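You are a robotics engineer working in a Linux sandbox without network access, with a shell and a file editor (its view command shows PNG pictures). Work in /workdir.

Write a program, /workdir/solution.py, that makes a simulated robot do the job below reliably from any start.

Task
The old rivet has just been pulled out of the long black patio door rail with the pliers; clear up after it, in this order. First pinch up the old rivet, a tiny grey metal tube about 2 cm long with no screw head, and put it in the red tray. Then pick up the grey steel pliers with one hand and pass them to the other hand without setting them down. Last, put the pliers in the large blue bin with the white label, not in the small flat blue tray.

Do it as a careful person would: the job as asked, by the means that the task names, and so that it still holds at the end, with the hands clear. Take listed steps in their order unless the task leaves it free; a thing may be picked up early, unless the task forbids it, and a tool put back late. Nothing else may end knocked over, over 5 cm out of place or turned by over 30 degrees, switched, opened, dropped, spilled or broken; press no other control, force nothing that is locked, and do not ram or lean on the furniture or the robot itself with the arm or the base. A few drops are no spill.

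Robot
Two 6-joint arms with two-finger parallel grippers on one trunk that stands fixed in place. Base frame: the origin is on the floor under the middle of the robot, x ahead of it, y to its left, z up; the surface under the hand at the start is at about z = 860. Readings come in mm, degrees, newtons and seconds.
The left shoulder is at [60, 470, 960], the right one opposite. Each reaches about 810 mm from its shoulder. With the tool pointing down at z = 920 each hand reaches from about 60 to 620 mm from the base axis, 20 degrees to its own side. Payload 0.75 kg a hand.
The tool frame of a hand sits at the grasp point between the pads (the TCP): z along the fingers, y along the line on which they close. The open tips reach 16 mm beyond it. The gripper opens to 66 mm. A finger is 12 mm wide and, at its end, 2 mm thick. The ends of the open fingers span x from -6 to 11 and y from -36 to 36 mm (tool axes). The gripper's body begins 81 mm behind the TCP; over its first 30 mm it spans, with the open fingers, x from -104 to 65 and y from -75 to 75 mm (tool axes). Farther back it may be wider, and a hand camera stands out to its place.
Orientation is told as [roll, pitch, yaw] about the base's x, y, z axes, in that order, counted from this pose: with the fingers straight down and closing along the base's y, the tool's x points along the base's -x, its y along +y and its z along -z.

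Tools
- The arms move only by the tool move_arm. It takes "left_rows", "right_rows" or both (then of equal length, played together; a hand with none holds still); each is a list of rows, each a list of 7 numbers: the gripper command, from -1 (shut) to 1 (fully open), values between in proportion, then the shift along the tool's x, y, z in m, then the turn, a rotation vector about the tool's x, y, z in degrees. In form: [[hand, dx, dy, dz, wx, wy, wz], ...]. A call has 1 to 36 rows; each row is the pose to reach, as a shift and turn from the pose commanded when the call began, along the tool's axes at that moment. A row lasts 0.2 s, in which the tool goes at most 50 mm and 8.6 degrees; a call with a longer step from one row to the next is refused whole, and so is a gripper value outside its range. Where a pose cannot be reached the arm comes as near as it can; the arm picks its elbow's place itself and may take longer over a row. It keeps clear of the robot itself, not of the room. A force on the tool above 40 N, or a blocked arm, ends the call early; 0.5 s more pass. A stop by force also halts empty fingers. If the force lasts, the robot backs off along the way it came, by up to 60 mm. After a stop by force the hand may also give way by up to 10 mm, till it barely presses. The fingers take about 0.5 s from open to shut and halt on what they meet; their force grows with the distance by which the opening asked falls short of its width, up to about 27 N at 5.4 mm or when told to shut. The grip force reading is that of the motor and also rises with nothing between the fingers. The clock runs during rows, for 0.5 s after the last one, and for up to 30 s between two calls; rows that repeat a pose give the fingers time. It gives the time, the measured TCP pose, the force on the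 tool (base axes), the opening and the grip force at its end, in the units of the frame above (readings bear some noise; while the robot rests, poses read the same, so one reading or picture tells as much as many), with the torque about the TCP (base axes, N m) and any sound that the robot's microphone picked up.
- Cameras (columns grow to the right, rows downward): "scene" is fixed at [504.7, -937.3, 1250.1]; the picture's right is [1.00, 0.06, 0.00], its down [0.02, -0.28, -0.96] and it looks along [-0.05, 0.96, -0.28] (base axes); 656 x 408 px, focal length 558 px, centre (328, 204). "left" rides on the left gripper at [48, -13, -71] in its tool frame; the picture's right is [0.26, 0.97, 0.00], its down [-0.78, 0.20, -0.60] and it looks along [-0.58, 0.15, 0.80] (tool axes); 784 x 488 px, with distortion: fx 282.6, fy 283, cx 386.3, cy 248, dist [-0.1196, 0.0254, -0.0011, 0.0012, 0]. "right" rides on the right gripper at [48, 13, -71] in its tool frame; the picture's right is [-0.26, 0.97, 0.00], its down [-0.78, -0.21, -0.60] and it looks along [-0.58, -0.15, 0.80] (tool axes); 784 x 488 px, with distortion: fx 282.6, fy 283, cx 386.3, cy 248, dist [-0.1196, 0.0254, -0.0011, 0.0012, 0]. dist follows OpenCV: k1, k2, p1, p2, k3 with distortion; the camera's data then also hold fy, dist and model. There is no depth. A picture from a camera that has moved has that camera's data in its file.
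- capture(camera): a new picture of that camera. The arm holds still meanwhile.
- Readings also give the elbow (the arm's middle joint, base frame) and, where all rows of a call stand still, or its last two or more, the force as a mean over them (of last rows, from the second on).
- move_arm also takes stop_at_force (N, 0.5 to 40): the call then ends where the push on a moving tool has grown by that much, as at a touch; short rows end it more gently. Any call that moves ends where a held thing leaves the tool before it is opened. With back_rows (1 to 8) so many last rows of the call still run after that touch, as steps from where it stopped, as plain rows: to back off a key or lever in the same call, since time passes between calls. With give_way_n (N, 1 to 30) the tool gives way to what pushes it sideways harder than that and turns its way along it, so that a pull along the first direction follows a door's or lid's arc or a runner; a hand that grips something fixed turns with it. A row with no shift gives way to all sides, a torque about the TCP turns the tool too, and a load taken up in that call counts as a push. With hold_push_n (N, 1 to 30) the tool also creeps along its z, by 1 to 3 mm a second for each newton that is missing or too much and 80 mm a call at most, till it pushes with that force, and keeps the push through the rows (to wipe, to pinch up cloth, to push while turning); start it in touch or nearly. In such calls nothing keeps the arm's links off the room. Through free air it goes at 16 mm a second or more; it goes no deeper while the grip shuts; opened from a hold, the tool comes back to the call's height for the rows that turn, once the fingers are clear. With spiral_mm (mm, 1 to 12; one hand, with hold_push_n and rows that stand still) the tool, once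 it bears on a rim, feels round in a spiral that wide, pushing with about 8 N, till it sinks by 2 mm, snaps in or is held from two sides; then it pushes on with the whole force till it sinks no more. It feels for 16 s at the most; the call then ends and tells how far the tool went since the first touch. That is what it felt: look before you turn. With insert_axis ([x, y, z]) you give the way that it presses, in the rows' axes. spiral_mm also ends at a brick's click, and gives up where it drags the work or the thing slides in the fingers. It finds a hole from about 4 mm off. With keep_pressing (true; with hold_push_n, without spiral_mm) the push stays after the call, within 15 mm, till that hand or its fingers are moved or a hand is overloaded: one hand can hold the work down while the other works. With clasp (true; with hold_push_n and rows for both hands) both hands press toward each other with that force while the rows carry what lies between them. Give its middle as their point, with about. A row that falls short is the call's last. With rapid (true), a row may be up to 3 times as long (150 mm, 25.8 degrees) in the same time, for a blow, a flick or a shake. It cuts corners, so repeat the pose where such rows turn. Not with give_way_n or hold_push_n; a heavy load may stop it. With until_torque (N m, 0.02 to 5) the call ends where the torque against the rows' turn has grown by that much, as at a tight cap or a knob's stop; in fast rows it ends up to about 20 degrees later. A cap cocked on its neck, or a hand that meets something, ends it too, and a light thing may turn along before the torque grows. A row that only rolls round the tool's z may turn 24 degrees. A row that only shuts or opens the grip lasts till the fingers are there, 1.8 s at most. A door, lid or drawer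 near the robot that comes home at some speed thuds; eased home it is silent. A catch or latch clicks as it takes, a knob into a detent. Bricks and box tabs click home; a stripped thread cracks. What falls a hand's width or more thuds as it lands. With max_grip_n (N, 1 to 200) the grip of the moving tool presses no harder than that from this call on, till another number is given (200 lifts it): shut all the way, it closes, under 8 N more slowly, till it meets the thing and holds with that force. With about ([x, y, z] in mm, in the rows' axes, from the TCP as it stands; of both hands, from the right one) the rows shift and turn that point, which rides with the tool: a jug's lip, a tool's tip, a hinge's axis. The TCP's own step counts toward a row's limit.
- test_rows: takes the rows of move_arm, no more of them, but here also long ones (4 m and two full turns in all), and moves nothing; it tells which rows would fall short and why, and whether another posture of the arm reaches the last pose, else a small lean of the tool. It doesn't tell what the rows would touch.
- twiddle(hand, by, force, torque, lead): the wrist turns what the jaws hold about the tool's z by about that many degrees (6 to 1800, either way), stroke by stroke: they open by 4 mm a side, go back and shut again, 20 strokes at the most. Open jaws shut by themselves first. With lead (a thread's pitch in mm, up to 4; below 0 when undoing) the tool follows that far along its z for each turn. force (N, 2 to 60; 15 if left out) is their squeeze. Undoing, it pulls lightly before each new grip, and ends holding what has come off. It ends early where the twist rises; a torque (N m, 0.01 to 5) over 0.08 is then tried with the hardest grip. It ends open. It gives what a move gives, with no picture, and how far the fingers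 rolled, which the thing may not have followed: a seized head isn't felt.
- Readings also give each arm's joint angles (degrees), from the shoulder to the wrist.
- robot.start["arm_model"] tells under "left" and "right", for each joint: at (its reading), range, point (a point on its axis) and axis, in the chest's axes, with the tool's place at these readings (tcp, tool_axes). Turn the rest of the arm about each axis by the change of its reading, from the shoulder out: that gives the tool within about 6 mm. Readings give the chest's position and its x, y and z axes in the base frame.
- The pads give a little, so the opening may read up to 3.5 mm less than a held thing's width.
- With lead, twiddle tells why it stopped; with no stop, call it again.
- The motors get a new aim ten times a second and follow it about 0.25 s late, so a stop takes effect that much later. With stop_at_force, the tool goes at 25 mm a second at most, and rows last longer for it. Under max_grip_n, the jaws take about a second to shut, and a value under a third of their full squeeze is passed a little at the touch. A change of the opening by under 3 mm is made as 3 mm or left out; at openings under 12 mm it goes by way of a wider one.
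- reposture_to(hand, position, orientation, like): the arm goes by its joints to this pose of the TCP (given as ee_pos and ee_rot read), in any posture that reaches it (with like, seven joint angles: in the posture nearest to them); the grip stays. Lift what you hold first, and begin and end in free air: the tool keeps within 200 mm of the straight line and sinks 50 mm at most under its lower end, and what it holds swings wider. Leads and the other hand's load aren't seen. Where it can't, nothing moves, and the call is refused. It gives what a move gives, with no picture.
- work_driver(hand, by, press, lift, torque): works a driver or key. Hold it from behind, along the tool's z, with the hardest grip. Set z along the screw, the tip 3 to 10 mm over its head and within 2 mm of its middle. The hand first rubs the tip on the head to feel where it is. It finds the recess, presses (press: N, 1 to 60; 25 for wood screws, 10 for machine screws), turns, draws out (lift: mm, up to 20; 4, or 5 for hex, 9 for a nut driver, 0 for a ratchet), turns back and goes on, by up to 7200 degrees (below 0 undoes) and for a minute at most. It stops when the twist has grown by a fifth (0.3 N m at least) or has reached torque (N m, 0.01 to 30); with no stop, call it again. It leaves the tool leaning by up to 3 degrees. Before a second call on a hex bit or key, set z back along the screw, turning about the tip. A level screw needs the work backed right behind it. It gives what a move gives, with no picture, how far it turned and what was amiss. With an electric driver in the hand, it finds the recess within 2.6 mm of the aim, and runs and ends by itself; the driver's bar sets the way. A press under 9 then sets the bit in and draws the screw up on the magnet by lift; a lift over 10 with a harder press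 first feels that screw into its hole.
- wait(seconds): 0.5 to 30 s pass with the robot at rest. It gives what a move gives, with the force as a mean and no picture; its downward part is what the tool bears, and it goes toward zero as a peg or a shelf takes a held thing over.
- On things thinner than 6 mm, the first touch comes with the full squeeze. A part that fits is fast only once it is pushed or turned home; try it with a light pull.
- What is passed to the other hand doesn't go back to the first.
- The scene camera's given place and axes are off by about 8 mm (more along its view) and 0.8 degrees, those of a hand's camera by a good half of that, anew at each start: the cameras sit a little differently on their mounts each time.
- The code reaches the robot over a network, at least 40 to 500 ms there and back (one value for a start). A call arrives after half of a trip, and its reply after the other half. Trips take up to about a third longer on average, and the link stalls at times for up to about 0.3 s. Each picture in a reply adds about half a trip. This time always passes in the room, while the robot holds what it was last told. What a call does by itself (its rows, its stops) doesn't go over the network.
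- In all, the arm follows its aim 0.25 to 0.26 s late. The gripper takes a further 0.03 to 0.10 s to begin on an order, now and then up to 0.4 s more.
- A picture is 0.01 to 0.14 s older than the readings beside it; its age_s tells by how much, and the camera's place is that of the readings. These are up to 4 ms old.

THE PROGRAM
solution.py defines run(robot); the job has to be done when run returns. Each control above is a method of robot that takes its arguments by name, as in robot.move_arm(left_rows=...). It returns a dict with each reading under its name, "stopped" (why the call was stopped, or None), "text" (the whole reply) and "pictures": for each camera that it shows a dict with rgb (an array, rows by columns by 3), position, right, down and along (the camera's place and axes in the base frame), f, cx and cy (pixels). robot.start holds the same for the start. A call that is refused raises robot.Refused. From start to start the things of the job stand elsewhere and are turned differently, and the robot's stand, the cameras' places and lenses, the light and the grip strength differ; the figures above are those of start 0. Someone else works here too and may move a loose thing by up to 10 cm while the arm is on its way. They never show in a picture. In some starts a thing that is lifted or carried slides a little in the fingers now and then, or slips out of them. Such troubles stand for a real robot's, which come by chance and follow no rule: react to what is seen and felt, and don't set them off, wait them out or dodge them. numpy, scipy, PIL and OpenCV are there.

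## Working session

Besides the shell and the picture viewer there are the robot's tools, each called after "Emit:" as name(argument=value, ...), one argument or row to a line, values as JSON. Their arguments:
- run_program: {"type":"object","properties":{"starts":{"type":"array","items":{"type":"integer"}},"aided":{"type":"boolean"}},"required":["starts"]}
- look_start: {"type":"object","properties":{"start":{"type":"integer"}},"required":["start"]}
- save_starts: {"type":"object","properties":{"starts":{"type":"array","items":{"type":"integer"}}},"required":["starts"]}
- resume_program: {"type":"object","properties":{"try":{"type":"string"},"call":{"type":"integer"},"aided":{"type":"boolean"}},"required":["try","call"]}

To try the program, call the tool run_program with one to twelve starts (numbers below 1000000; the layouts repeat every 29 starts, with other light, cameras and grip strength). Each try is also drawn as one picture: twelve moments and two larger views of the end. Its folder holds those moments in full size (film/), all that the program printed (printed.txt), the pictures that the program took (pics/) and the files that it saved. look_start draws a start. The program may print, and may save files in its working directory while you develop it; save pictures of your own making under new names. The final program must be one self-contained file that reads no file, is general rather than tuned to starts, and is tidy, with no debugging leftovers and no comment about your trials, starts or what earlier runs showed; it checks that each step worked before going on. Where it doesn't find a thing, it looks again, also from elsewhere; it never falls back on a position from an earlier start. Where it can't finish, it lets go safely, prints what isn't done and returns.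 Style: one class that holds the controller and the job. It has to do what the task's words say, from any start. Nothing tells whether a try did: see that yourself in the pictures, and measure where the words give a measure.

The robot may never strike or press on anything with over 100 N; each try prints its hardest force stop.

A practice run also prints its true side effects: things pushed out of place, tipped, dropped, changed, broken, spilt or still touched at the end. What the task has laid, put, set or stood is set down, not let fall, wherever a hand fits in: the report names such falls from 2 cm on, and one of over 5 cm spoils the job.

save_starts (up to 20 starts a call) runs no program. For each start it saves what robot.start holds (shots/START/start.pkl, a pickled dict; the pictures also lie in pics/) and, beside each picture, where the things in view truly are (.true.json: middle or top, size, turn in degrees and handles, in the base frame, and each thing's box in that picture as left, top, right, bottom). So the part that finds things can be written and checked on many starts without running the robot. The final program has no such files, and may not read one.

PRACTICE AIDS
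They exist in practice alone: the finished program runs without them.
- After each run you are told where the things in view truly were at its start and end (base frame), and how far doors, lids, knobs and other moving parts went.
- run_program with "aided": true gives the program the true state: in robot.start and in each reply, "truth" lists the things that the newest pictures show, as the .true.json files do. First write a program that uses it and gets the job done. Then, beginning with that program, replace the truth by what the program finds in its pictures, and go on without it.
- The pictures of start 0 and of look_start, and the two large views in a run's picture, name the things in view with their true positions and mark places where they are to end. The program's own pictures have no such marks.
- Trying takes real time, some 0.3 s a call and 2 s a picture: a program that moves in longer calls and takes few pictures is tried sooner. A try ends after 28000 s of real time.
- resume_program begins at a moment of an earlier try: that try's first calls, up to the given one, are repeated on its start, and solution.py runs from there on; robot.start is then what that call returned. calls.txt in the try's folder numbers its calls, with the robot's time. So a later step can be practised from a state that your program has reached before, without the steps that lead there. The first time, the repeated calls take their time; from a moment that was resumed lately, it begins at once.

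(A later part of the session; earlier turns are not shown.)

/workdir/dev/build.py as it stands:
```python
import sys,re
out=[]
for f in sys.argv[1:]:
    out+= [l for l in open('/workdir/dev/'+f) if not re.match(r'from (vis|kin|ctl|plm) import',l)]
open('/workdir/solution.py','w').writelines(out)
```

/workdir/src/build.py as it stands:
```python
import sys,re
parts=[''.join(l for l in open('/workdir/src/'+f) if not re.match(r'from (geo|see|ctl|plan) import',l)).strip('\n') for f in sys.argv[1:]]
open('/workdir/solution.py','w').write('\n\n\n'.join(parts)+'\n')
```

View /workdir/src/m.png

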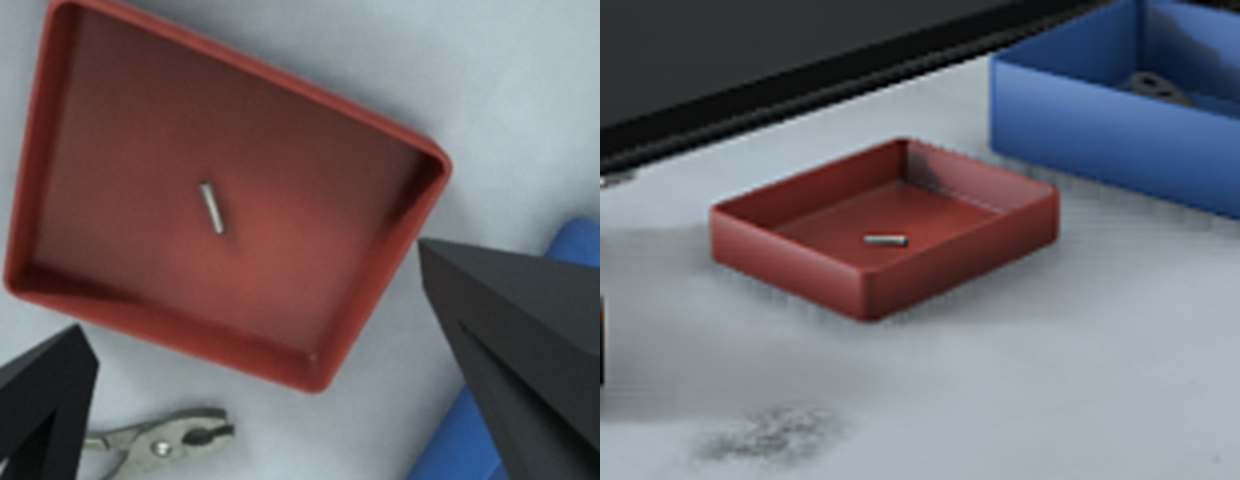

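```bash
cd /workdir/src; python3 build.py geo.py see.py plan.py ctl.py; cd ..; wc solution.py; awk 'length>120' solution.py | wc -l; grep -n -i "open(\|pickle\|truth\|debug\|log(\|start [0-9]\|trial run\|earlier" solution.py; python3 -m pyflakes solution.py 2>&1 | head; sed -n 160,400p solution.py
```

```text
 1430  9078 74382 solution.py
0
320:    olive = np.log(green) - 0.35 * np.log(red) - 0.65 * np.log(blue)
324:    view = Rec(lens=lens, tool=tool, camera=tool @ mount, hidden=hidden, light=np.log(grey),
python3.13: No module named pyflakes


# Shapes. A finger's y counts outward from half the opening.

FINGER_EDGES = [((7.7, 0.1, 16.6), (-2.15, 0.0, 16.4), np.linspace(0.2, 0.8, 5)),
                ((-2.15, 0.0, 16.4), (-26.44, 6.73, -50.0), np.linspace(0.03, 0.9, 20)),
                ((16.91, 22.33, -30.0), (7.72, 2.18, 16.0), np.linspace(0.15, 0.96, 16))]
FINGER_PARTS = [np.array([(7.7, 0, 16.5), (-2.2, 0, 16.5), (7.7, 2.2, 16.5), (-2.2, 2.2, 16.5), (17, 22.5, -30),
                          (-19, 22.5, -30), (18, 5.5, -38), (-26.6, 6.8, -52), (-26.6, 27, -52), (19, 26, -40)]),
                np.array([(x, y, z) for y in (6.5, 28) for x, z in
                          ((18, -37), (23, -42.5), (26, -46.5), (27, -51), (25.5, -55), (20, -66), (-26, -66),
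                           (-26.6, -52))])]
BOXES = {'tray': np.array([150.0, 120.0, 30.0]), 'bin': np.array([170.0, 200.0, 60.0])}
BOX_WALL = 3.0
RIVET_SIZE = np.array([23.0, 5.0])

# One half of the shut pliers, counter-clockwise, with the bolt at the origin and x toward the jaws.
PLIERS_EDGES = [[(41.5, 0.5), (41.8, 3)],
                [(41.5, 3.2), (36.2, 7), (29.5, 10.2), (22, 12.6), (13, 13.9), (-5, 13.9)],
                [(-33.2, -5), (-54, -12.4), (-74.1, -16.4), (-94, -19.1), (-114, -20.4), (-133.9, -20),
                 (-152.9, -18.3)],
                [(-157.2, -20.7), (-157.2, -22.3)],
                [(-152.8, -22.3), (-133.9, -25.1), (-114, -25.6), (-94.1, -24.5), (-74.1, -22), (-54.1, -18.4),
                 (-31.9, -12.7), (-20, -12.9), (-8, -13.5)],
                [(16.3, 3.9), (22, 5.9), (27, 4.2)],
                [(31, 0.3), (40.5, 0.3)]]
PLIERS_THICKNESS = 8.0
PLIERS_BLOCKS = [np.array(list(product(x, (-y, y), (-9, 9))))
                 for x, y in (((20, 44), 11), ((-30, 25), 16), ((-160, -30), 24))]
PLIERS_MIDDLE = -58.0
PLIERS_BALANCE = -42.0


def finger_points(points, side, width):
    return (points + [0, width / 2, 0]) * [1, side, 1]


def along_edges(corners, gap):
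    """Points spread along a polyline, and its direction at each."""
    points, ways = [], []
    for a, b in zip(corners, corners[1:]):
        a, b = np.array(a, float), np.array(b, float)
        count = max(int(norm(b - a) / gap), 3)
        points.append(a + (np.arange(count)[:, None] + 0.5) / count * (b - a))
        ways.append(np.tile(unit(b - a), (count, 1)))
    return np.concatenate(points), np.concatenate(ways)


def box_corners(size, radius=7.5):
    angles = np.radians([quarter + part for quarter in (0, 90, 180, 270) for part in (0, 45, 90)])
    signs = np.repeat([(1, 1), (-1, 1), (-1, -1), (1, -1)], 3, 0)
    ring = signs * (size[:2] / 2 - radius) + radius * np.column_stack([np.cos(angles), np.sin(angles)])
    return np.array([(x, y, z) for z in (2.0, size[2]) for x, y in ring])


def box_outline(size, _, camera):
    """The silhouette of a box seen from a camera pose given in the box's frame."""
    corners = box_corners(size)
    seen = carry(inv(camera), corners)
    hull = cv2.convexHull((seen[:, :2] / np.maximum(seen[:, 2:], 5)).astype(np.float32), returnPoints=False).ravel()
    points, ways = along_edges(corners[np.r_[hull, hull[0]]], 3.0)
    return points, ways, points - [0, 0, size[2] / 2], np.zeros_like(points)


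def pliers_outline(hinge, camera, face=False):
    """The silhouette of the pliers or the rim of their near face, and how it moves as the hinge opens by a degree."""
    points, ways = (np.concatenate(part) for part in zip(*(along_edges(edge, 2.5) for edge in PLIERS_EDGES)))
    lapped = (points[:, 0] > -31) & (points[:, 0] < 11)
    points, ways = (carry(spin(z=hinge / 2), np.pad(part, ((0, 0), (0, 1)))) for part in (points, ways))
    out, opening = np.cross(ways, UP), np.cross(UP, points) * np.radians(0.5)
    halves = []
    for flip in (np.ones(3), np.array([1, -1, -1])):
        eye = place_of(camera) * flip
        lower = ((((eye - points) * out).sum(1) > 0) & (not face)) == (eye[2] > 0)
        height = np.where(lower, np.where(lapped, 0, -0.5), 0.5) * PLIERS_THICKNESS
        halves.append(np.array([points + height[:, None] * UP, ways, out, opening]) * flip)
    return np.concatenate(halves, 1)


def pliers_polygons(hinge):
    half = np.concatenate(PLIERS_EDGES[:5] + [[(11, -12), (11, 0)]] + PLIERS_EDGES[5:])
    half = carry(spin(z=hinge / 2), np.pad(half, ((0, 0), (0, 1))))[:, :2]
    return [half, half * [1, -1]]


def rectangle(size):
    return [np.array([(1, 1), (-1, 1), (-1, -1), (1, -1)]) * np.asarray(size[:2]) / 2]


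# Pictures

def lens_of(picture):
    return Rec(focal=np.array([picture['f'], picture.get('fy', picture['f'])]),
               centre=np.array([picture['cx'], picture['cy']]),
               dist=np.array(picture.get('dist', np.zeros(5)), float), shape=picture['rgb'].shape[:2])


def camera_of(picture):
    u, _, v = np.linalg.svd(np.column_stack([picture['right'], picture['down'], picture['along']]))
    return pose(u @ v, picture['position'])


def to_pixels(lens, points):
    x, y = (np.clip(points[..., k] / np.maximum(points[..., 2], 1e-3), -4, 4) for k in (0, 1))
    k1, k2, p1, p2, k3 = lens.dist
    r = x * x + y * y
    gain = 1 + r * (k1 + r * (k2 + r * k3))
    bent = np.stack([x * gain + 2 * p1 * x * y + p2 * (r + 2 * x * x),
                     y * gain + p1 * (r + 2 * y * y) + 2 * p2 * x * y], -1)
    return bent * lens.focal + lens.centre


def disc(radius):
    return cv2.getStructuringElement(cv2.MORPH_ELLIPSE, (2 * radius + 1,) * 2)


def sample(image, pixels):
    return map_coordinates(image, [pixels[..., 1], pixels[..., 0]], order=1, mode='nearest')


def project(view, points):
    """The pixels of points, and whether the picture shows them clear of the fingers."""
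    seen = carry(inv(view.camera), points)
    pixels = to_pixels(view.lens, seen)
    inside = ((pixels > 3) & (pixels < np.array(view.lens.shape[::-1]) - 4)).all(-1)
    ahead = seen[..., 2] > np.maximum(15, 0.4 * norm(seen[..., :2], axis=-1))
    return pixels, inside & ahead & (sample(view.hidden, pixels) < 0.5)


def pixel_size(view, frame):
    return norm(place_of(frame) - place_of(view.camera)) / view.lens.focal[0]


def cover(lens, camera, parts):
    """The pixels that convex parts take up in a camera's picture."""
    mask = np.zeros(lens.shape, np.uint8)
    for part in parts:
        seen = carry(inv(camera), part)
        seen = seen[seen[:, 2] > 2]
        hull = cv2.convexHull((seen[:, :2] / seen[:, 2:]).astype(np.float32))[:, 0]
        border = np.concatenate([np.linspace(a, b, 60) for a, b in zip(hull, np.roll(hull, -1, 0))])
        pixels = to_pixels(lens, np.pad(border, ((0, 0), (0, 1)), constant_values=1))
        cv2.fillPoly(mask, [np.round(np.clip(pixels, -3000, 3000)).astype(np.int32)], 1)
    return mask.astype(np.float32)


def make_view(picture, tool, mount, width, held=()):
    """A picture with its maps: log brightness, and how much each pixel looks like the tray, the bin, steel or clutter.

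    The steel has an olive tint; on the tray and the bin it is what lacks their colour.
    The solid maps have such gaps filled.
    """
    lens = lens_of(picture)
    rgb = cv2.GaussianBlur(picture['rgb'].astype(np.float32), (0, 0), 0.9) + 4
    fingers = [finger_points(part, side, width) for side, part in product((-1, 1), FINGER_PARTS)]
    hidden, grey = cv2.dilate(cover(lens, mount, [*fingers, *held]), disc(4)), rgb.mean(2)
    plain = (hidden < 0.5) & (np.ptp(rgb, axis=2) < 0.25 * grey)
    white = np.median(rgb[plain & (grey >= np.median(grey[plain]))], 0) if plain.any() else np.full(3, 128, np.float32)
    rgb *= white.mean() / white
    red, green, blue = cv2.split(rgb)
    olive = np.log(green) - 0.35 * np.log(red) - 0.65 * np.log(blue)
    lit = np.clip((rgb.max(2) - 25) / 20, 0, 1)
    redness = (red - green) / (red + green) - 2 * np.maximum(np.abs(green - blue) / (green + blue) - 0.15, 0)
    blueness = (blue - red) / (blue + red) - 2 * np.maximum((red - green) / (red + green), 0)
    view = Rec(lens=lens, tool=tool, camera=tool @ mount, hidden=hidden, light=np.log(grey),
               tray=np.clip((redness - 0.09) / 0.18, 0, 1) * lit, bin=np.clip((blueness - 0.1) / 0.14, 0, 1) * lit,
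               steel=np.clip(olive / 0.09, -0.3, 1.3) * lit, solid={})
    for kind in BOXES:
        colour = getattr(view, kind)
        area = binary_fill_holes(cv2.morphologyEx((colour > 0.25).astype(np.uint8), cv2.MORPH_CLOSE, disc(7)))
        area = cv2.erode(area.astype(np.uint8), disc(2)) > 0
        view.steel, view.solid[kind] = np.where(area, 1 - colour, view.steel), np.where(area, 1, colour)
    shade, vivid, boxes = grey / white.mean(), np.ptp(rgb, axis=2) / grey, np.maximum(*view.solid.values())
    view.things = np.maximum((shade < 0.35) | (vivid > 0.4), boxes).astype(np.float32)
    clutter = ((shade < 0.45) | (vivid > 0.25)) & (boxes < 0.3)
    view.clutter = cv2.morphologyEx(clutter.astype(np.float32), cv2.MORPH_CLOSE, disc(4))
    return view


def peer_into(view, box, kind):
    """A view cut down to what shows through the opening of a box."""
    rim = box_corners(BOXES[kind] - [2 * BOX_WALL, 2 * BOX_WALL, 0])[12:]
    opening = cover(view.lens, view.camera, [carry(box, rim)])
    return Rec(**{**vars(view), 'hidden': np.maximum(view.hidden, 1 - opening)})


def strongest_edges(image, pixels, normals, reach, rising=0.0):
    """Along each normal, where the image falls most steeply, and by how much. A rise counts by the given share."""
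    steps = np.linspace(-reach, reach, 41)
    spots = pixels[:, None] + steps[:, None] * normals[:, None]
    drop = sample(image, spots - normals[:, None]) - sample(image, spots + normals[:, None])
    drop = np.maximum(drop, -rising * drop)
    best = (drop * (1 - 0.4 * (steps / reach) ** 2 * (reach > 3))).argmax(1)
    rows = np.arange(len(best))
    return spots[rows, best], drop[rows, best] * (best > 0) * (best < len(steps) - 1)


def calibrate_mount(picture, mount, width):
    """The camera's true pose on the gripper, from the edges of the fingers, and the share of them that fit."""
    lens, points, ahead, sides = lens_of(picture), [], [], []
    for side, (a, b, parts) in product((-1, 1), FINGER_EDGES):
        for store, offset in ((points, 0), (ahead, 0.01)):
            store.append(finger_points(a + (parts[:, None] + offset) * np.subtract(b, a), side, width))
        sides += [side] * len(parts)
    points, ahead, sides = np.concatenate(points), np.concatenate(ahead), np.array(sides)

    def outline(camera):
        pixels = to_pixels(lens, carry(inv(camera), points))
        way = unit(to_pixels(lens, carry(inv(camera), ahead)) - pixels)
        return pixels, way[..., ::-1] * [-1, 1] * sides[:, None]

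    def mounted(six):
        return shift(*six[:3]) @ mount @ spin(*six[3:])

    dark = -cv2.GaussianBlur(picture['rgb'].mean(2).astype(np.float32), (0, 0), 0.8)
    trial = grid(x=np.arange(-13, 14), y=np.arange(-13, 14), z=np.arange(-16, 17, 2))
    pixels, normals = outline(shift(trial.x, trial.y, trial.z) @ mount)
    root = np.sqrt(-dark)
    best = np.clip(sample(root, pixels + 3 * normals) - sample(root, pixels - 3 * normals), -2, 3).sum(1).argmax()
    six = np.array([trial.x[best], trial.y[best], trial.z[best], 0, 0, 0])
    for reach in (7, 4, 2):
        edges, drop = strongest_edges(dark, *outline(mounted(six)), reach)

        def misfit(six):
            pixels, normals = outline(mounted(six))
            return np.r_[((edges - pixels) * normals).sum(1) * (drop > 8) / 0.3, six / [4, 4, 5, 0.45, 0.45, 0.45]]

        fit = least_squares(misfit, six, loss='cauchy')
        six = fit.x
    return mounted(six), ((drop > 8) & (np.abs(fit.fun[:-6]) < 2)).reshape(2, -1).mean(1).min()


def cells_of(plane, half, step):
    ticks = np.arange(-(half // step), half // step + 1) * step
    return carry(plane, vector(ticks[None], ticks[:, None], 0))


def flatten(view, image, plane, half, step):
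    """An image as it lies on a plane, seen square on, and where the picture shows that plane."""
    pixels, seen = project(view, cells_of(plane, half, step))
    return cv2.remap(image, pixels.astype(np.float32), None, cv2.INTER_LINEAR), seen
```

```bash
cd /workdir; sed -n 400,606p solution.py
```

```text
    return cv2.remap(image, pixels.astype(np.float32), None, cv2.INTER_LINEAR), seen


def edge_ways(image, faint):
    """The edges of an image as complex numbers that tell their direction, whichever side is the brighter."""
    rows, columns = np.gradient(image.astype(np.float32))
    return (columns + 1j * rows) ** 2 / (columns ** 2 + rows ** 2 + faint ** 2)


def match_shape(evidence, step, polygons, band, yaws, radius=np.inf, count=1):
    """The best places for a shape on a map of edge_ways, or on one of 1 (fits), -1 (doesn't) and 0 (unknown)."""
    half = int((max(norm(p, axis=1).max() for p in polygons) + band) / step) + 2
    scores = []
    for yaw in yaws:
        inside = np.zeros((2 * half + 1,) * 2, np.uint8)
        for polygon in polygons:
            placed = polygon @ spin(z=yaw)[:2, :2].T / step + half
            cv2.fillPoly(inside, [np.round(placed * 16).astype(np.int32)], 1, shift=4)
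        around = cv2.dilate(inside, disc(round(band / step))) - inside
        stencil = inside / inside.sum() - around / around.sum()
        if np.iscomplexobj(evidence):
            stencil = edge_ways(cv2.GaussianBlur(inside * 1.0, (0, 0), 0.5), 0.3)
        scores.append(correlate(evidence, stencil / np.abs(stencil).sum(), 'same', 'fft').real)
    ticks = (np.arange(len(evidence)) - len(evidence) // 2) * step
    x, y = np.meshgrid(ticks, ticks)
    best, turn = np.where(np.hypot(x, y) <= radius, np.max(scores, 0), -1), np.argmax(scores, 0)
    found = []
    for _ in range(count):
        at = np.unravel_index(best.argmax(), best.shape)
        found.append((float(best[at]), shift(x[at], y[at]) @ spin(z=yaws[turn[at]])))
        best[np.hypot(x - x[at], y - y[at]) < half * step] = -1
    return found


def fit_outline(view, image, outline, frame, hinge, doubt, reaches, rising=0.0):
    """Move a model until its silhouette lies on the edges of an image.

    doubt tells how far the frame may be off in height and in tilt about the point under the hand.
    """
    pivot = shift(*carry(inv(frame), place_of(view.tool))[:2])
    spread = np.array([40, 40, doubt[0], doubt[1], doubt[1], 8, 6])
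    change = np.zeros(7)

    def moved(change):
        return frame @ pivot @ nudge(change) @ inv(pivot)

    for reach in reaches:
        now, opened = moved(change), change[6]
        points, ways, out, opening = outline(hinge + opened, inv(now) @ view.camera)
        pixels, shown = project(view, carry(now, points))
        ahead = project(view, carry(now, points + 0.1 * ways))[0] - pixels
        normals = unit(ahead)[:, ::-1] * [1, -1]
        outward = project(view, carry(now, points + 0.1 * unit(out)))[0] - pixels
        normals *= np.sign((outward * normals).sum(1))[:, None]
        edges, drop = strongest_edges(image, pixels, normals, reach, rising)
        good = shown & (drop > 0.12) & (sample(view.hidden, edges + 2 * normals) < 0.5)
        slack = np.hypot(1, 0.4 * view.lens.focal[0] / norm(points - place_of(inv(now) @ view.camera), axis=1))

        def misfit(change):
            seen = carry(inv(view.camera) @ moved(change), points + (change[6] - opened) * opening)
            return ((edges - to_pixels(view.lens, seen)) * normals).sum(1) / slack

        for _ in range(4):
            gaps = misfit(change)
            slopes = np.column_stack([(misfit(change + step) - gaps) / 0.01 for step in 0.01 * np.eye(7)])
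            weights = good / (1 + (3 * gaps / reach) ** 2) / max(reach, 2) ** 2
            change -= np.linalg.solve(slopes.T @ (weights[:, None] * slopes) + np.diag(spread ** -2.0),
                                      slopes.T @ (weights * gaps) + change / spread ** 2)
    close = good & (np.abs(misfit(change)) < 1.3)
    return Rec(pose=moved(change), hinge=hinge + change[6], shown=shown.mean(), fit=close.sum() / max(shown.sum(), 1),
               gain=norm(ahead, axis=1) @ (2 * close - shown))


def find_box(view, kind, plane, radius, doubt, known, least=0.28):
    """The tray or the bin within a radius of a plane's origin, or None unless the least share of its outline is seen.

    A corner alone fits either way round, so the known pose is preferred.
    """
    size, step, image = BOXES[kind], 4.0, view.solid[kind]
    low, low_seen = flatten(view, image, plane @ shift(z=4), radius + 150, step)
    high, high_seen = flatten(view, image, plane @ shift(z=size[2]), radius + 150, step)
    evidence = np.where(low_seen & (low < 0.5) | high_seen & (high < 0.5), -1, 1.0 * high_seen)
    starts = [] if known is None else [(levelled(known), 1.1)]
    for yaws in np.arange(0, 180, 5).reshape(2, -1):
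        score, spot = match_shape(evidence, step, rectangle(size), 20, yaws, radius)[0]
        if score > 0.2:
            starts += [(plane @ spot @ shift(x, y), 1) for x, y in ((0, 0), (12, 0), (-12, 0), (0, 12), (0, -12))]
    outline = partial(box_outline, size)
    fits = [(fit_outline(view, image, outline, start, 0, doubt, (20, 12, 8, 4, 2)), bias) for start, bias in starts]
    box, _ = max(fits, key=lambda pair: pair[0].gain * pair[1], default=(None, 0))
    return box if box and box.fit > 0.65 and box.fit * box.shown > least else None


def pliers_guesses(evidence, step, plane, radius, turn, hinges):
    """Rough poses of the pliers on a map of a plane, one for each opening of the hinge, the likeliest first."""
    guesses = []
    for hinge in hinges:
        polygons = [polygon - [PLIERS_MIDDLE, 0] for polygon in pliers_polygons(hinge)]
        score, spot = match_shape(evidence, step, polygons, 8, np.arange(-turn, turn + 1, 5), radius)[0]
        guesses.append(Rec(score=score, hinge=hinge, pose=plane @ spot @ shift(-PLIERS_MIDDLE)))
    return sorted(guesses, key=lambda guess: -guess.score)


def pliers_by_colour(view, frames, radius, turn=180, hinges=(2, 11, 22), doubt=(4, 2.5)):
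    """The pliers within a radius and a turn of one of the frames where they may lie, found by their colour, or None."""
    guesses, fits, step = [], [], 2.0
    for frame in frames:
        plane = frame @ shift(PLIERS_MIDDLE)
        steel, seen = flatten(view, view.steel, plane, radius + 120, step)
        guesses += pliers_guesses((2 * np.clip(steel, 0, 1) - 1) * seen, step, plane, radius, turn, hinges)
    for guess in sorted(guesses, key=lambda guess: -guess.score)[:3]:
        if guess.score > 0.12:
            scale = 150 / max(norm(place_of(guess.pose) - place_of(view.camera)), 100)
            reaches = (max(10 * scale, 4), max(6 * scale, 3), 3, 2, 2)
            fits.append(fit_outline(view, view.steel, pliers_outline, guess.pose, guess.hinge, doubt, reaches))
    return max((fit for fit in fits if fit.fit > 0.55 and fit.shown > 0.35), key=lambda fit: fit.gain, default=None)


def pliers_by_edges(view, frames, radius, turn, hinges, doubt):
    """The same by their near face's edges: in the air the walls have their colour; in the bin they mirror its blue."""
    fits, step = [], 2.0
    for frame in frames:
        plane = frame @ shift(PLIERS_MIDDLE)
        light, seen = flatten(view, view.light, plane @ shift(z=PLIERS_THICKNESS / 2), radius + 120, step)
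        edges = edge_ways(light, 0.04) * cv2.erode(seen.astype(np.uint8), disc(1))
        for guess in pliers_guesses(edges, step, plane, radius, turn, hinges)[:2]:
            fits.append(fit_outline(view, 3 * view.light, partial(pliers_outline, face=True), guess.pose, guess.hinge,
                                    doubt, (8, 6, 4, 3, 2, 2), rising=0.5))
    return max((fit for fit in fits if fit.fit > 0.55 and fit.shown > 0.4), key=lambda fit: fit.gain, default=None)


def follow_pliers(view, pliers, radius):
    """A better pose for pliers in the air whose pose is roughly known; the known one if the view shows none."""
    trial = grid(depth=(-radius / 2, 0, radius / 2), droop=(-6, 0, 6))
    frames = pliers.pose @ shift(PLIERS_MIDDLE, 0, trial.depth) @ spin(y=trial.droop) @ shift(-PLIERS_MIDDLE)
    found = pliers_by_edges(view, frames, radius, 5, (pliers.hinge,), (radius / 3, 4))
    return found if found and found.fit > 0.62 else pliers


def foreign_area(view, box, kind):
    """How many square mm of the floor of the tray or the bin are seen to lack its colour."""
    colour, seen = flatten(peer_into(view, box, kind), getattr(view, kind), box @ shift(z=BOX_WALL + 3), 100, 1.0)
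    y, x = np.abs(np.indices(colour.shape) - len(colour) // 2)
    floor = (x < BOXES[kind][0] / 2) & (y < BOXES[kind][1] / 2) & (cv2.erode(seen.astype(np.uint8), disc(2)) > 0)
    return (floor & (colour < 0.5)).sum()


def fine_edges(view, plane, half, step):
    """How sharp the edges on a plane are, with soft shadows left out, and where the picture shows bare bench there."""
    (light, seen), (things, _) = (flatten(view, image, plane, half, step) for image in (view.light, view.things))
    narrow, wide = 0.33 / step, (1 + 0.8 * pixel_size(view, plane)) / step
    things = cv2.morphologyEx((things > 0.5).astype(np.uint8), cv2.MORPH_OPEN, disc(round(3 / step)))
    seen = (seen & (cv2.dilate(things, disc(round(1.3 * wide))) == 0)).astype(np.float32)
    sharp, soft = (cv2.GaussianBlur(light * seen, (0, 0), blur) / (cv2.GaussianBlur(seen, (0, 0), blur) + 1e-6)
                   for blur in (narrow, wide))
    seen = cv2.erode(seen, disc(round(1 / step))) > 0
    return np.hypot(*np.gradient(sharp - soft)) * wide * seen, seen


def find_rivet(view, plane, radius, least):
    """The ground under the likeliest small bar on the bare bench near a plane's origin; None below the least score."""
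    plane = plane @ shift(z=RIVET_SIZE[1] / 2)
    slope, seen = fine_edges(view, plane, radius + 25, 1.0)
    slope = cv2.morphologyEx(slope, cv2.MORPH_CLOSE, disc(2))
    evidence = (2 * np.clip(slope / (0.015 + 6 * np.median(slope[seen] if seen.any() else 1)), 0, 1) - 1) * seen
    spots = match_shape(evidence, 1.0, rectangle(RIVET_SIZE + 1.5), 6, np.arange(0, 180, 10), radius, 12)
    bars = [(score, measure_rivet(view, plane @ spot)) for score, spot in spots if score > least]
    ranked = [(bar.flaws - score / 2, bar.pose) for score, bar in bars if bar]
    _, rivet = min(ranked, key=lambda pair: pair[0], default=(0, None))
    return None if rivet is None else rivet @ shift(z=-RIVET_SIZE[1] / 2)


def measure_rivet(view, frame):
    """Centre a frame on the sharp edges of a small bar; None unless it is bright, alone and of the rivet's size."""
    step, half = 0.33, 26
    for _ in range(4):
        slope, seen = fine_edges(view, frame, half, step)
        y, x = (np.indices(slope.shape) - len(slope) // 2) * step
        window = seen & (np.abs(x) < 16) & (np.abs(y) < 6.5)
        if window.sum() < 2000:
            return None
        slope /= np.percentile(slope[window], 95) + 1e-6
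        weight = np.clip(slope - 0.4, 0, 0.3) * window
        points = np.column_stack([x[weight > 0], y[weight > 0]])
        if len(points) < 20:
            return None
        moments = np.cov(points.T, aweights=weight[weight > 0])
        turn = spin(z=np.degrees(np.arctan2(2 * moments[0, 1], moments[0, 0] - moments[1, 1])) / 2)
        along, across = (points @ turn[:2, :2]).T
        low, high = np.column_stack([np.percentile(along, (1, 99)), np.percentile(across, (3, 97))])
        frame = frame @ turn @ shift(*(low + high) / 2)
    blur = 3 * pixel_size(view, frame)
    length, width = high - low - blur
    ends = max((slope[(side * x > 14 + blur) & (np.abs(x) < 24) & (np.abs(y) < 5)] > 0.4).mean() for side in (-1, 1))
    sides = sorted((slope[(side * y > 6 + blur) & (np.abs(y) < 14) & (np.abs(x) < 18)] > 0.4).mean()
                   for side in (-1, 1))
    light = flatten(view, view.light, frame, half, step)[0]
    core = np.percentile(light[(np.abs(x) < 9) & (np.abs(y) < 2)], 90)
    strips = [seen & (np.abs(x) < 9) & (np.abs(side * y - 4 - blur / 3) < 0.5) for side in (-1, 1)]
    flanks = [light[strip].mean() for strip in strips if strip.any()] or [np.inf]
    bright = max(flanks) < min(min(flanks) + 0.6, 0.2 + (core + min(flanks)) / 2, core + 0.12)
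    if bright and ends < 0.08 and sides[0] < 0.03 and sides[1] < 0.3 and 18.5 < length < 27.5 and 1.4 < width < 7.5:
        return Rec(pose=frame, flaws=ends + sides[1] + abs(length - RIVET_SIZE[0]) / 30)
    return None


# Planning
```

```bash
cd /workdir; cp solution.py src/final_a.py.txt; md5sum solution.py
```

```text
eacc65af0a34fe3f2d0d63a990d9de53  solution.py
```

Emit:
run_program(
  starts=[215,216,217,218,219,220,221,222,223,224,225,226],
)

```text
start 215: the program ran to its end; ended at 206 s after 76 calls; force stops 0; side effects: none; picture: runs/027_start215/film.png
truly, at the start (base frame, mm): old hollow rivet middle [420.0, -80.0, 862.0], turned -90.0 degrees; red scrap tray middle [441.0, -207.0, 875.0], turned -2.0 degrees; slip-joint pliers middle [687.0, -344.0, 866.0], turned -178.0 degrees; blue roller bin middle [571.0, -38.0, 890.0], turned 95.0 degrees; old slotted screw middle [429.0, 104.0, 898.0], turned 0.0 degrees; worn wheel at the rail's vice end middle [409.0, 163.0, 897.0], turned to 0.0 degrees (shut 0.0, open 360.0); driver chuck middle [403.0, -378.0, 885.0], turned to -0.0 degrees (shut 0.0, open 360.0); worn door roller middle [419.0, 142.0, 896.0], turned -91.0 degrees; torque collar middle [402.0, -406.0, 885.0], turned to 80.0 degrees (shut 0.0, open 240.0); direction switch middle [369.0, -456.0, 885.0], slid to 14.0 (shut 0.0, open 14.0); driver trigger middle [439.0, -444.0, 885.0], slid to -0.0 (shut 0.0, open 8.0); cordless driver middle [449.0, -470.0, 885.0], turned 86.0 degrees; deck board offcut middle [438.0, 284.0, 872.0], turned -90.0 degrees; orange front battery latch middle [543.0, -448.0, 885.0], turned to -0.0 degrees (shut 0.0, open 7.0); orange-latched battery middle [533.0, -476.0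, 885.0], turned 86.0 degrees; pliers handle middle [676.0, -368.0, 864.0], turned to 11.0 degrees (shut 0.0, open 26.0)
truly, at the end (base frame, mm): old hollow rivet middle [439.0, -208.0, 866.0], turned -54.0 degrees; red scrap tray middle [441.0, -207.0, 875.0], turned -2.0 degrees; slip-joint pliers middle [574.0, 51.0, 869.0], turned 145.0 degrees; blue roller bin middle [583.0, 52.0, 890.0], turned 94.0 degrees; driver chuck middle [403.0, -378.0, 885.0], turned to -0.0 degrees (shut 0.0, open 360.0); torque collar middle [402.0, -406.0, 885.0], turned to 80.0 degrees (shut 0.0, open 240.0); direction switch middle [369.0, -456.0, 885.0], slid to 14.0 (shut 0.0, open 14.0); driver trigger middle [439.0, -444.0, 885.0], slid to -0.0 (shut 0.0, open 8.0); cordless driver middle [449.0, -470.0, 885.0], turned 86.0 degrees; patio door rail middle [429.0, 520.0, 898.0], turned -90.0 degrees; orange front battery latch middle [543.0, -448.0, 885.0], turned to -0.0 degrees (shut 0.0, open 7.0); orange-latched battery middle [533.0, -476.0, 885.0], turned 86.0 degrees
truly, parts that move: worn wheel at the rail's vice end turns from 0 (shut) to 360 (open) degrees: 0 at the start, 0 to 0 on the way, 0 at the end; driver chuck turns from 0 (shut) to 360 (open) degrees: -0 at the start, -0 to -0 on the way, -0 at the end; torque collar turns from 0 (shut) to 240 (open) degrees: 80 at the start, 80 to 80 on the way, 80 at the end; direction switch slides from 0 (shut) to 14 (open) mm: 14 at the start, 14 to 14 on the way, 14 at the end; driver trigger slides from 0 (shut) to 8 (open) mm: -0 at the start, -0 to -0 on the way, -0 at the end; orange front battery latch turns from 0 (shut) to 7 (open) degrees: -0 at the start, -0 to -0 on the way, -0 at the end; pliers handle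 turns from 0 (shut) to 26 (open) degrees: 11 at the start, -0 to 26 on the way, 0 at the end; nylon roller wheel turns from 0 (shut) to 360 (open) degrees: -0 at the start, -0 to -0 on the way, -0 at the end
Done: put the rivet in the red tray
Done: pass the pliers to the other hand
Done: put the pliers in the blue bin
Done: take the hands clear

start 216: the program ran to its end; ended at 191 s after 76 calls; force stops 0; side effects: none; picture: runs/027_start216/film.png
truly, at the start (base frame, mm): old hollow rivet middle [420.0, -30.0, 862.0], turned -90.0 degrees; red scrap tray middle [467.0, -200.0, 875.0], turned -28.0 degrees; slip-joint pliers middle [671.0, -326.0, 866.0], turned 132.0 degrees; blue roller bin middle [578.0, 105.0, 890.0], turned 176.0 degrees; old slotted screw middle [429.0, 154.0, 898.0], turned 0.0 degrees; worn door roller middle [419.0, 192.0, 896.0], turned -91.0 degrees; worn wheel at the rail's vice end middle [409.0, 213.0, 897.0], turned to 0.0 degrees (shut 0.0, open 360.0); driver chuck middle [403.0, -329.0, 885.0], turned to -0.0 degrees (shut 0.0, open 360.0); torque collar middle [401.0, -356.0, 885.0], turned to 80.0 degrees (shut 0.0, open 240.0); direction switch middle [369.0, -406.0, 885.0], slid to 14.0 (shut 0.0, open 14.0); deck board offcut middle [438.0, 334.0, 872.0], turned -90.0 degrees; driver trigger middle [439.0, -394.0, 885.0], slid to -0.0 (shut 0.0, open 8.0); cordless driver middle [449.0, -420.0, 885.0], turned 86.0 degrees
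truly, at the end (base frame, mm): old hollow rivet middle [468.0, -201.0, 866.0], turned -56.0 degrees; red scrap tray middle [467.0, -200.0, 875.0], turned -28.0 degrees; slip-joint pliers middle [569.0, 105.0, 869.0], turned 123.0 degrees; blue roller bin middle [578.0, 105.0, 890.0], turned 176.0 degrees; direction switch middle [369.0, -406.0, 885.0], slid to 14.0 (shut 0.0, open 14.0); torque collar middle [401.0, -356.0, 885.0], turned to 80.0 degrees (shut 0.0, open 240.0); driver chuck middle [403.0, -329.0, 885.0], turned to -0.0 degrees (shut 0.0, open 360.0); cordless driver middle [449.0, -420.0, 885.0], turned 86.0 degrees; driver trigger middle [439.0, -394.0, 885.0], slid to -0.0 (shut 0.0, open 8.0); deck board offcut middle [438.0, 334.0, 872.0], turned -90.0 degrees; patio door rail middle [429.0, 570.0, 898.0], turned -90.0 degrees; orange front battery latch middle [543.0, -398.0, 885.0], turned to -0.0 degrees (shut 0.0, open 7.0); orange-latched battery middle [533.0, -426.0, 885.0], turned 86.0 degrees; orange rear battery latch middle [539.0, -454.0, 885.0], turned to -0.0 degrees (shut 0.0, open 7.0)
truly, parts that move: worn wheel at the rail's vice end turns from 0 (shut) to 360 (open) degrees: 0 at the start, 0 to 0 on the way, 0 at the end; driver chuck turns from 0 (shut) to 360 (open) degrees: -0 at the start, -0 to -0 on the way, -0 at the end; torque collar turns from 0 (shut) to 240 (open) degrees: 80 at the start, 80 to 80 on the way, 80 at the end; direction switch slides from 0 (shut) to 14 (open) mm: 14 at the start, 14 to 14 on the way, 14 at the end; driver trigger slides from 0 (shut) to 8 (open) mm: -0 at the start, -0 to -0 on the way, -0 at the end; orange front battery latch turns from 0 (shut) to 7 (open) degrees: -0 at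 the start, -0 to -0 on the way, -0 at the end; pliers handle turns from 0 (shut) to 26 (open) degrees: 11 at the start, -0 to 26 on the way, -0 at the end; nylon roller wheel turns from 0 (shut) to 360 (open) degrees: -0 at the start, -0 to -0 on the way, -0 at the end
Done: put the rivet in the red tray
Done: pass the pliers to the other hand
Done: put the pliers in the blue bin
Done: take the hands clear

start 217: the program ran to its end; ended at 205 s after 76 calls; force stops 0; side effects: none; picture: runs/027_start217/film.png
truly, at the start (base frame, mm): old hollow rivet middle [370.0, -30.0, 862.0], turned -90.0 degrees; red scrap tray middle [406.0, -142.0, 875.0], turned 90.0 degrees; slip-joint pliers middle [669.0, -372.0, 866.0], turned 142.0 degrees; blue roller bin middle [530.0, 50.0, 890.0], turned -90.0 degrees; old slotted screw middle [379.0, 154.0, 898.0], turned 0.0 degrees; worn door roller middle [369.0, 192.0, 896.0], turned -91.0 degrees; worn wheel at the rail's vice end middle [359.0, 213.0, 897.0], turned to 0.0 degrees (shut 0.0, open 360.0); driver chuck middle [353.0, -329.0, 885.0], turned to -0.0 degrees (shut 0.0, open 360.0); deck board offcut middle [388.0, 334.0, 872.0], turned -90.0 degrees; torque collar middle [351.0, -356.0, 885.0], turned to 80.0 degrees (shut 0.0, open 240.0); direction switch middle [319.0, -406.0, 885.0], slid to 14.0 (shut 0.0, open 14.0); driver trigger middle [389.0, -394.0, 885.0], slid to -0.0 (shut 0.0, open 8.0); cordless driver middle [399.0, -420.0, 885.0], turned 86.0 degrees; orange front battery latch middle [493.0, -398.0, 885.0], turned to -0.0 degrees (shut 0.0, open 7.0)
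truly, at the end (base frame, mm): old hollow rivet middle [405.0, -143.0, 866.0], turned -50.0 degrees; red scrap tray middle [406.0, -142.0, 875.0], turned 90.0 degrees; slip-joint pliers middle [525.0, 46.0, 869.0], turned 144.0 degrees; blue roller bin middle [530.0, 50.0, 890.0], turned -90.0 degrees; direction switch middle [319.0, -406.0, 885.0], slid to 14.0 (shut 0.0, open 14.0); torque collar middle [351.0, -356.0, 885.0], turned to 80.0 degrees (shut 0.0, open 240.0); driver chuck middle [353.0, -329.0, 885.0], turned to -0.0 degrees (shut 0.0, open 360.0); cordless driver middle [399.0, -420.0, 885.0], turned 86.0 degrees; driver trigger middle [389.0, -394.0, 885.0], slid to -0.0 (shut 0.0, open 8.0); deck board offcut middle [388.0, 334.0, 872.0], turned -90.0 degrees; orange front battery latch middle [493.0, -398.0, 885.0], turned to -0.0 degrees (shut 0.0, open 7.0); orange-latched battery middle [483.0, -426.0, 885.0], turned 86.0 degrees; patio door rail middle [379.0, 570.0, 898.0], turned -90.0 degrees
truly, parts that move: worn wheel at the rail's vice end turns from 0 (shut) to 360 (open) degrees: 0 at the start, 0 to 0 on the way, 0 at the end; driver chuck turns from 0 (shut) to 360 (open) degrees: -0 at the start, -0 to -0 on the way, -0 at the end; torque collar turns from 0 (shut) to 240 (open) degrees: 80 at the start, 80 to 80 on the way, 80 at the end; direction switch slides from 0 (shut) to 14 (open) mm: 14 at the start, 14 to 14 on the way, 14 at the end; driver trigger slides from 0 (shut) to 8 (open) mm: -0 at the start, -0 to -0 on the way, -0 at the end; orange front battery latch turns from 0 (shut) to 7 (open) degrees: -0 at the start, -0 to -0 on the way, -0 at the end; nylon roller wheel turns from 0 (shut) to 360 (open) degrees: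 -0 at the start, -0 to -0 on the way, -0 at the end; steel roller wheel turns from 0 (shut) to 360 (open) degrees: -0 at the start, -0 to -0 on the way, -0 at the end
Done: put the rivet in the red tray
Done: pass the pliers to the other hand
Done: put the pliers in the blue bin
Done: take the hands clear

start 218: the program ran to its end; ended at 184 s after 75 calls; force stops 0; side effects: none; picture: runs/027_start218/film.png
truly, at the start (base frame, mm): old hollow rivet middle [370.0, -30.0, 862.0], turned -90.0 degrees; red scrap tray middle [442.0, -238.0, 875.0], turned -89.0 degrees; slip-joint pliers middle [620.0, -257.0, 866.0], turned -34.0 degrees; blue roller bin middle [529.0, 112.0, 890.0], turned 3.0 degrees; old slotted screw middle [379.0, 154.0, 898.0], turned 0.0 degrees; worn door roller middle [369.0, 192.0, 896.0], turned -91.0 degrees; worn wheel at the rail's vice end middle [359.0, 213.0, 897.0], turned to 0.0 degrees (shut 0.0, open 360.0); driver chuck middle [353.0, -328.0, 885.0], turned to -0.0 degrees (shut 0.0, open 360.0); torque collar middle [352.0, -356.0, 885.0], turned to 80.0 degrees (shut 0.0, open 240.0); driver trigger middle [389.0, -394.0, 885.0], slid to -0.0 (shut 0.0, open 8.0); direction switch middle [319.0, -406.0, 885.0], slid to 14.0 (shut 0.0, open 14.0); cordless driver middle [399.0, -420.0, 885.0], turned 86.0 degrees; deck board offcut middle [388.0, 334.0, 872.0], turned -90.0 degrees; orange front battery latch middle [493.0, -398.0, 885.0], turned to -0.0 degrees (shut 0.0, open 7.0); orange-latched battery middle [483.0, -426.0, 885.0], turned 86.0 degrees; pliers handle middle [644.0, -244.0, 864.0], turned to 11.0 degrees (shut 0.0, open 26.0)
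truly, at the end (base frame, mm): red scrap tray middle [442.0, -238.0, 875.0], turned -89.0 degrees; slip-joint pliers middle [520.0, 110.0, 869.0], turned 128.0 degrees; blue roller bin middle [529.0, 112.0, 890.0], turned 3.0 degrees; direction switch middle [319.0, -406.0, 885.0], slid to 14.0 (shut 0.0, open 14.0); torque collar middle [352.0, -356.0, 885.0], turned to 80.0 degrees (shut 0.0, open 240.0); driver chuck middle [353.0, -328.0, 885.0], turned to -0.0 degrees (shut 0.0, open 360.0); cordless driver middle [399.0, -420.0, 885.0], turned 86.0 degrees; driver trigger middle [389.0, -394.0, 885.0], slid to -0.0 (shut 0.0, open 8.0); deck board offcut middle [388.0, 334.0, 872.0], turned -90.0 degrees; orange front battery latch middle [493.0, -398.0, 885.0], turned to -0.0 degrees (shut 0.0, open 7.0); patio door rail middle [379.0, 570.0, 898.0], turned -90.0 degrees; orange-latched battery middle [483.0, -426.0, 885.0], turned 86.0 degrees; pliers handle middle [526.0, 127.0, 871.0], turned to 0.0 degrees (shut 0.0, open 26.0)
truly, parts that move: worn wheel at the rail's vice end turns from 0 (shut) to 360 (open) degrees: 0 at the start, 0 to 0 on the way, 0 at the end; driver chuck turns from 0 (shut) to 360 (open) degrees: -0 at the start, -0 to -0 on the way, -0 at the end; torque collar turns from 0 (shut) to 240 (open) degrees: 80 at the start, 80 to 80 on the way, 80 at the end; driver trigger slides from 0 (shut) to 8 (open) mm: -0 at the start, -0 to -0 on the way, -0 at the end; direction switch slides from 0 (shut) to 14 (open) mm: 14 at the start, 14 to 14 on the way, 14 at the end; orange front battery latch turns from 0 (shut) to 7 (open) degrees: -0 at the start, -0 to -0 on the way, -0 at the end; pliers handle turns from 0 (shut) to 26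 (open) degrees: 11 at the start, -0 to 26 on the way, 0 at the end; nylon roller wheel turns from 0 (shut) to 360 (open) degrees: -0 at the start, -0 to -0 on the way, -0 at the end
Done: put the rivet in the red tray
Done: pass the pliers to the other hand
Done: put the pliers in the blue bin
Done: take the hands clear

start 219: the program ran to its end; ended at 289 s after 107 calls; force stops 0; side effects: none; picture: runs/027_start219/film.png
truly, at the start (base frame, mm): old hollow rivet middle [420.0, -30.0, 862.0], turned -90.0 degrees; red scrap tray middle [467.0, -136.0, 875.0], turned -105.0 degrees; slip-joint pliers middle [727.0, -268.0, 866.0], turned 130.0 degrees; blue roller bin middle [580.0, 50.0, 890.0], turned -90.0 degrees; old slotted screw middle [429.0, 154.0, 898.0], turned 0.0 degrees; worn wheel at the rail's vice end middle [409.0, 213.0, 897.0], turned to 0.0 degrees (shut 0.0, open 360.0); worn door roller middle [419.0, 192.0, 896.0], turned -91.0 degrees; driver chuck middle [403.0, -328.0, 885.0], turned to -0.0 degrees (shut 0.0, open 360.0); torque collar middle [402.0, -356.0, 885.0], turned to 80.0 degrees (shut 0.0, open 240.0); direction switch middle [369.0, -406.0, 885.0], slid to 14.0 (shut 0.0, open 14.0); driver trigger middle [439.0, -394.0, 885.0], slid to -0.0 (shut 0.0, open 8.0); cordless driver middle [449.0, -420.0, 885.0], turned 86.0 degrees; deck board offcut middle [438.0, 334.0, 872.0], turned -90.0 degrees; orange front battery latch middle [543.0, -398.0, 885.0], turned to -0.0 degrees (shut 0.0, open 7.0); orange-latched battery middle [533.0, -426.0, 885.0], turned 86.0 degrees
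truly, at the end (base frame, mm): old hollow rivet middle [469.0, -135.0, 866.0], turned 126.0 degrees; red scrap tray middle [467.0, -136.0, 875.0], turned -105.0 degrees; slip-joint pliers middle [570.0, 50.0, 869.0], turned 144.0 degrees; blue roller bin middle [580.0, 50.0, 890.0], turned -90.0 degrees; direction switch middle [369.0, -406.0, 885.0], slid to 14.0 (shut 0.0, open 14.0); torque collar middle [402.0, -356.0, 885.0], turned to 80.0 degrees (shut 0.0, open 240.0); driver chuck middle [403.0, -328.0, 885.0], turned to -0.0 degrees (shut 0.0, open 360.0); cordless driver middle [449.0, -420.0, 885.0], turned 86.0 degrees; driver trigger middle [439.0, -394.0, 885.0], slid to -0.0 (shut 0.0, open 8.0); deck board offcut middle [438.0, 334.0, 872.0], turned -90.0 degrees; patio door rail middle [429.0, 570.0, 898.0], turned -90.0 degrees; orange front battery latch middle [543.0, -398.0, 885.0], turned to -0.0 degrees (shut 0.0, open 7.0); orange-latched battery middle [533.0, -426.0, 885.0], turned 86.0 degrees
truly, parts that move: worn wheel at the rail's vice end turns from 0 (shut) to 360 (open) degrees: 0 at the start, 0 to 0 on the way, 0 at the end; driver chuck turns from 0 (shut) to 360 (open) degrees: -0 at the start, -0 to -0 on the way, -0 at the end; torque collar turns from 0 (shut) to 240 (open) degrees: 80 at the start, 80 to 80 on the way, 80 at the end; direction switch slides from 0 (shut) to 14 (open) mm: 14 at the start, 14 to 14 on the way, 14 at the end; driver trigger slides from 0 (shut) to 8 (open) mm: -0 at the start, -0 to -0 on the way, -0 at the end; orange front battery latch turns from 0 (shut) to 7 (open) degrees: -0 at the start, -0 to -0 on the way, -0 at the end; pliers handle turns from 0 (shut) to 26 (open) degrees: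 11 at the start, -0 to 26 on the way, 0 at the end; nylon roller wheel turns from 0 (shut) to 360 (open) degrees: -0 at the start, -0 to -0 on the way, -0 at the end
Done: put the rivet in the red tray
Done: pass the pliers to the other hand
Done: put the pliers in the blue bin
Done: take the hands clear

start 220: the program ran to its end; ended at 245 s after 102 calls; force stops 0; side effects: none; picture: runs/027_start220/film.png
truly, at the start (base frame, mm): old hollow rivet middle [370.0, 70.0, 862.0], turned -90.0 degrees; red scrap tray middle [468.0, -73.0, 875.0], turned -8.0 degrees; slip-joint pliers middle [680.0, -104.0, 866.0], turned 135.0 degrees; blue roller bin middle [545.0, 172.0, 890.0], turned 93.0 degrees; driver chuck middle [353.0, -229.0, 885.0], turned to -0.0 degrees (shut 0.0, open 360.0); torque collar middle [351.0, -256.0, 885.0], turned to 80.0 degrees (shut 0.0, open 240.0); old slotted screw middle [379.0, 254.0, 898.0], turned 0.0 degrees; worn door roller middle [369.0, 292.0, 896.0], turned -91.0 degrees; direction switch middle [319.0, -306.0, 885.0], slid to 14.0 (shut 0.0, open 14.0); worn wheel at the rail's vice end middle [360.0, 313.0, 897.0], turned to 0.0 degrees (shut 0.0, open 360.0); driver trigger middle [389.0, -294.0, 885.0], slid to -0.0 (shut 0.0, open 8.0); cordless driver middle [399.0, -320.0, 885.0], turned 86.0 degrees; orange front battery latch middle [493.0, -298.0, 885.0], turned to -0.0 degrees (shut 0.0, open 7.0); orange-latched battery middle [483.0, -326.0, 885.0], turned 86.0 degrees; deck board offcut middle [388.0, 434.0, 872.0], turned -90.0 degrees; pliers handle middle [655.0, -112.0, 864.0], turned to 11.0 degrees (shut 0.0, open 26.0)
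truly, at the end (base frame, mm): old hollow rivet middle [467.0, -74.0, 866.0], turned -154.0 degrees; red scrap tray middle [468.0, -74.0, 875.0], turned -8.0 degrees; slip-joint pliers middle [539.0, 167.0, 869.0], turned 144.0 degrees; blue roller bin middle [545.0, 172.0, 890.0], turned 93.0 degrees; direction switch middle [319.0, -306.0, 885.0], slid to 14.0 (shut 0.0, open 14.0); cordless driver middle [399.0, -320.0, 885.0], turned 86.0 degrees; torque collar middle [351.0, -256.0, 885.0], turned to 80.0 degrees (shut 0.0, open 240.0); driver trigger middle [389.0, -294.0, 885.0], slid to -0.0 (shut 0.0, open 8.0); driver chuck middle [353.0, -229.0, 885.0], turned to -0.0 degrees (shut 0.0, open 360.0); deck board offcut middle [388.0, 434.0, 872.0], turned -90.0 degrees; orange rear battery latch middle [489.0, -354.0, 885.0], turned to -0.0 degrees (shut 0.0, open 7.0); orange-latched battery middle [483.0, -326.0, 885.0], turned 86.0 degrees; patio door rail middle [379.0, 670.0, 898.0], turned -90.0 degrees; pliers handle middle [540.0, 184.0, 871.0], turned to 0.0 degrees (shut 0.0, open 26.0)
truly, parts that move: driver chuck turns from 0 (shut) to 360 (open) degrees: -0 at the start, -0 to -0 on the way, -0 at the end; torque collar turns from 0 (shut) to 240 (open) degrees: 80 at the start, 80 to 80 on the way, 80 at the end; direction switch slides from 0 (shut) to 14 (open) mm: 14 at the start, 14 to 14 on the way, 14 at the end; worn wheel at the rail's vice end turns from 0 (shut) to 360 (open) degrees: 0 at the start, 0 to 0 on the way, 0 at the end; driver trigger slides from 0 (shut) to 8 (open) mm: -0 at the start, -0 to -0 on the way, -0 at the end; orange front battery latch turns from 0 (shut) to 7 (open) degrees: -0 at the start, -0 to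 -0 on the way, -0 at the end; pliers handle turns from 0 (shut) to 26 (open) degrees: 11 at the start, -0 to 26 on the way, 0 at the end; nylon roller wheel turns from 0 (shut) to 360 (open) degrees: -0 at the start, -0 to -0 on the way, -0 at the end
Done: put the rivet in the red tray
Done: pass the pliers to the other hand
Done: put the pliers in the blue bin
Done: take the hands clear

start 221: the program ran to its end; ended at 224 s after 77 calls; force stops 1, the hardest at 40 N; side effects: none; picture: runs/027_start221/film.png
truly, at the start (base frame, mm): old hollow rivet middle [370.0, -30.0, 862.0], turned -90.0 degrees; red scrap tray middle [385.0, -186.0, 875.0], turned 76.0 degrees; slip-joint pliers middle [597.0, -274.0, 866.0], turned 11.0 degrees; blue roller bin middle [492.0, 36.0, 890.0], turned 93.0 degrees; old slotted screw middle [379.0, 154.0, 898.0], turned 0.0 degrees; worn wheel at the rail's vice end middle [359.0, 213.0, 897.0], turned to 0.0 degrees (shut 0.0, open 360.0); driver chuck middle [353.0, -328.0, 885.0], turned to -0.0 degrees (shut 0.0, open 360.0); torque collar middle [352.0, -356.0, 885.0], turned to 80.0 degrees (shut 0.0, open 240.0); direction switch middle [319.0, -406.0, 885.0], slid to 14.0 (shut 0.0, open 14.0); driver trigger middle [389.0, -394.0, 885.0], slid to -0.0 (shut 0.0, open 8.0); cordless driver middle [399.0, -420.0, 885.0], turned 86.0 degrees; deck board offcut middle [388.0, 334.0, 872.0], turned -90.0 degrees; orange-latched battery middle [483.0, -426.0, 885.0], turned 86.0 degrees; pliers handle middle [604.0, -248.0, 864.0], turned to 11.0 degrees (shut 0.0, open 26.0); orange rear battery latch middle [489.0, -454.0, 885.0], turned to -0.0 degrees (shut 0.0, open 7.0)
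truly, at the end (base frame, mm): old hollow rivet middle [387.0, -185.0, 866.0], turned -47.0 degrees; red scrap tray middle [385.0, -186.0, 875.0], turned 76.0 degrees; slip-joint pliers middle [484.0, 34.0, 869.0], turned 146.0 degrees; blue roller bin middle [492.0, 36.0, 890.0], turned 92.0 degrees; direction switch middle [319.0, -406.0, 885.0], slid to 14.0 (shut 0.0, open 14.0); torque collar middle [352.0, -356.0, 885.0], turned to 80.0 degrees (shut 0.0, open 240.0); driver chuck middle [353.0, -328.0, 885.0], turned to -0.0 degrees (shut 0.0, open 360.0); cordless driver middle [399.0, -420.0, 885.0], turned 86.0 degrees; driver trigger middle [389.0, -394.0, 885.0], slid to -0.0 (shut 0.0, open 8.0); deck board offcut middle [388.0, 334.0, 872.0], turned -90.0 degrees; orange front battery latch middle [493.0, -398.0, 885.0], turned to -0.0 degrees (shut 0.0, open 7.0); orange-latched battery middle [483.0, -426.0, 885.0], turned 86.0 degrees; patio door rail middle [379.0, 570.0, 898.0], turned -90.0 degrees; orange rear battery latch middle [489.0, -454.0, 885.0], turned to -0.0 degrees (shut 0.0, open 7.0); pliers handle middle [484.0, 52.0, 871.0], turned to 0.0 degrees (shut 0.0, open 26.0)
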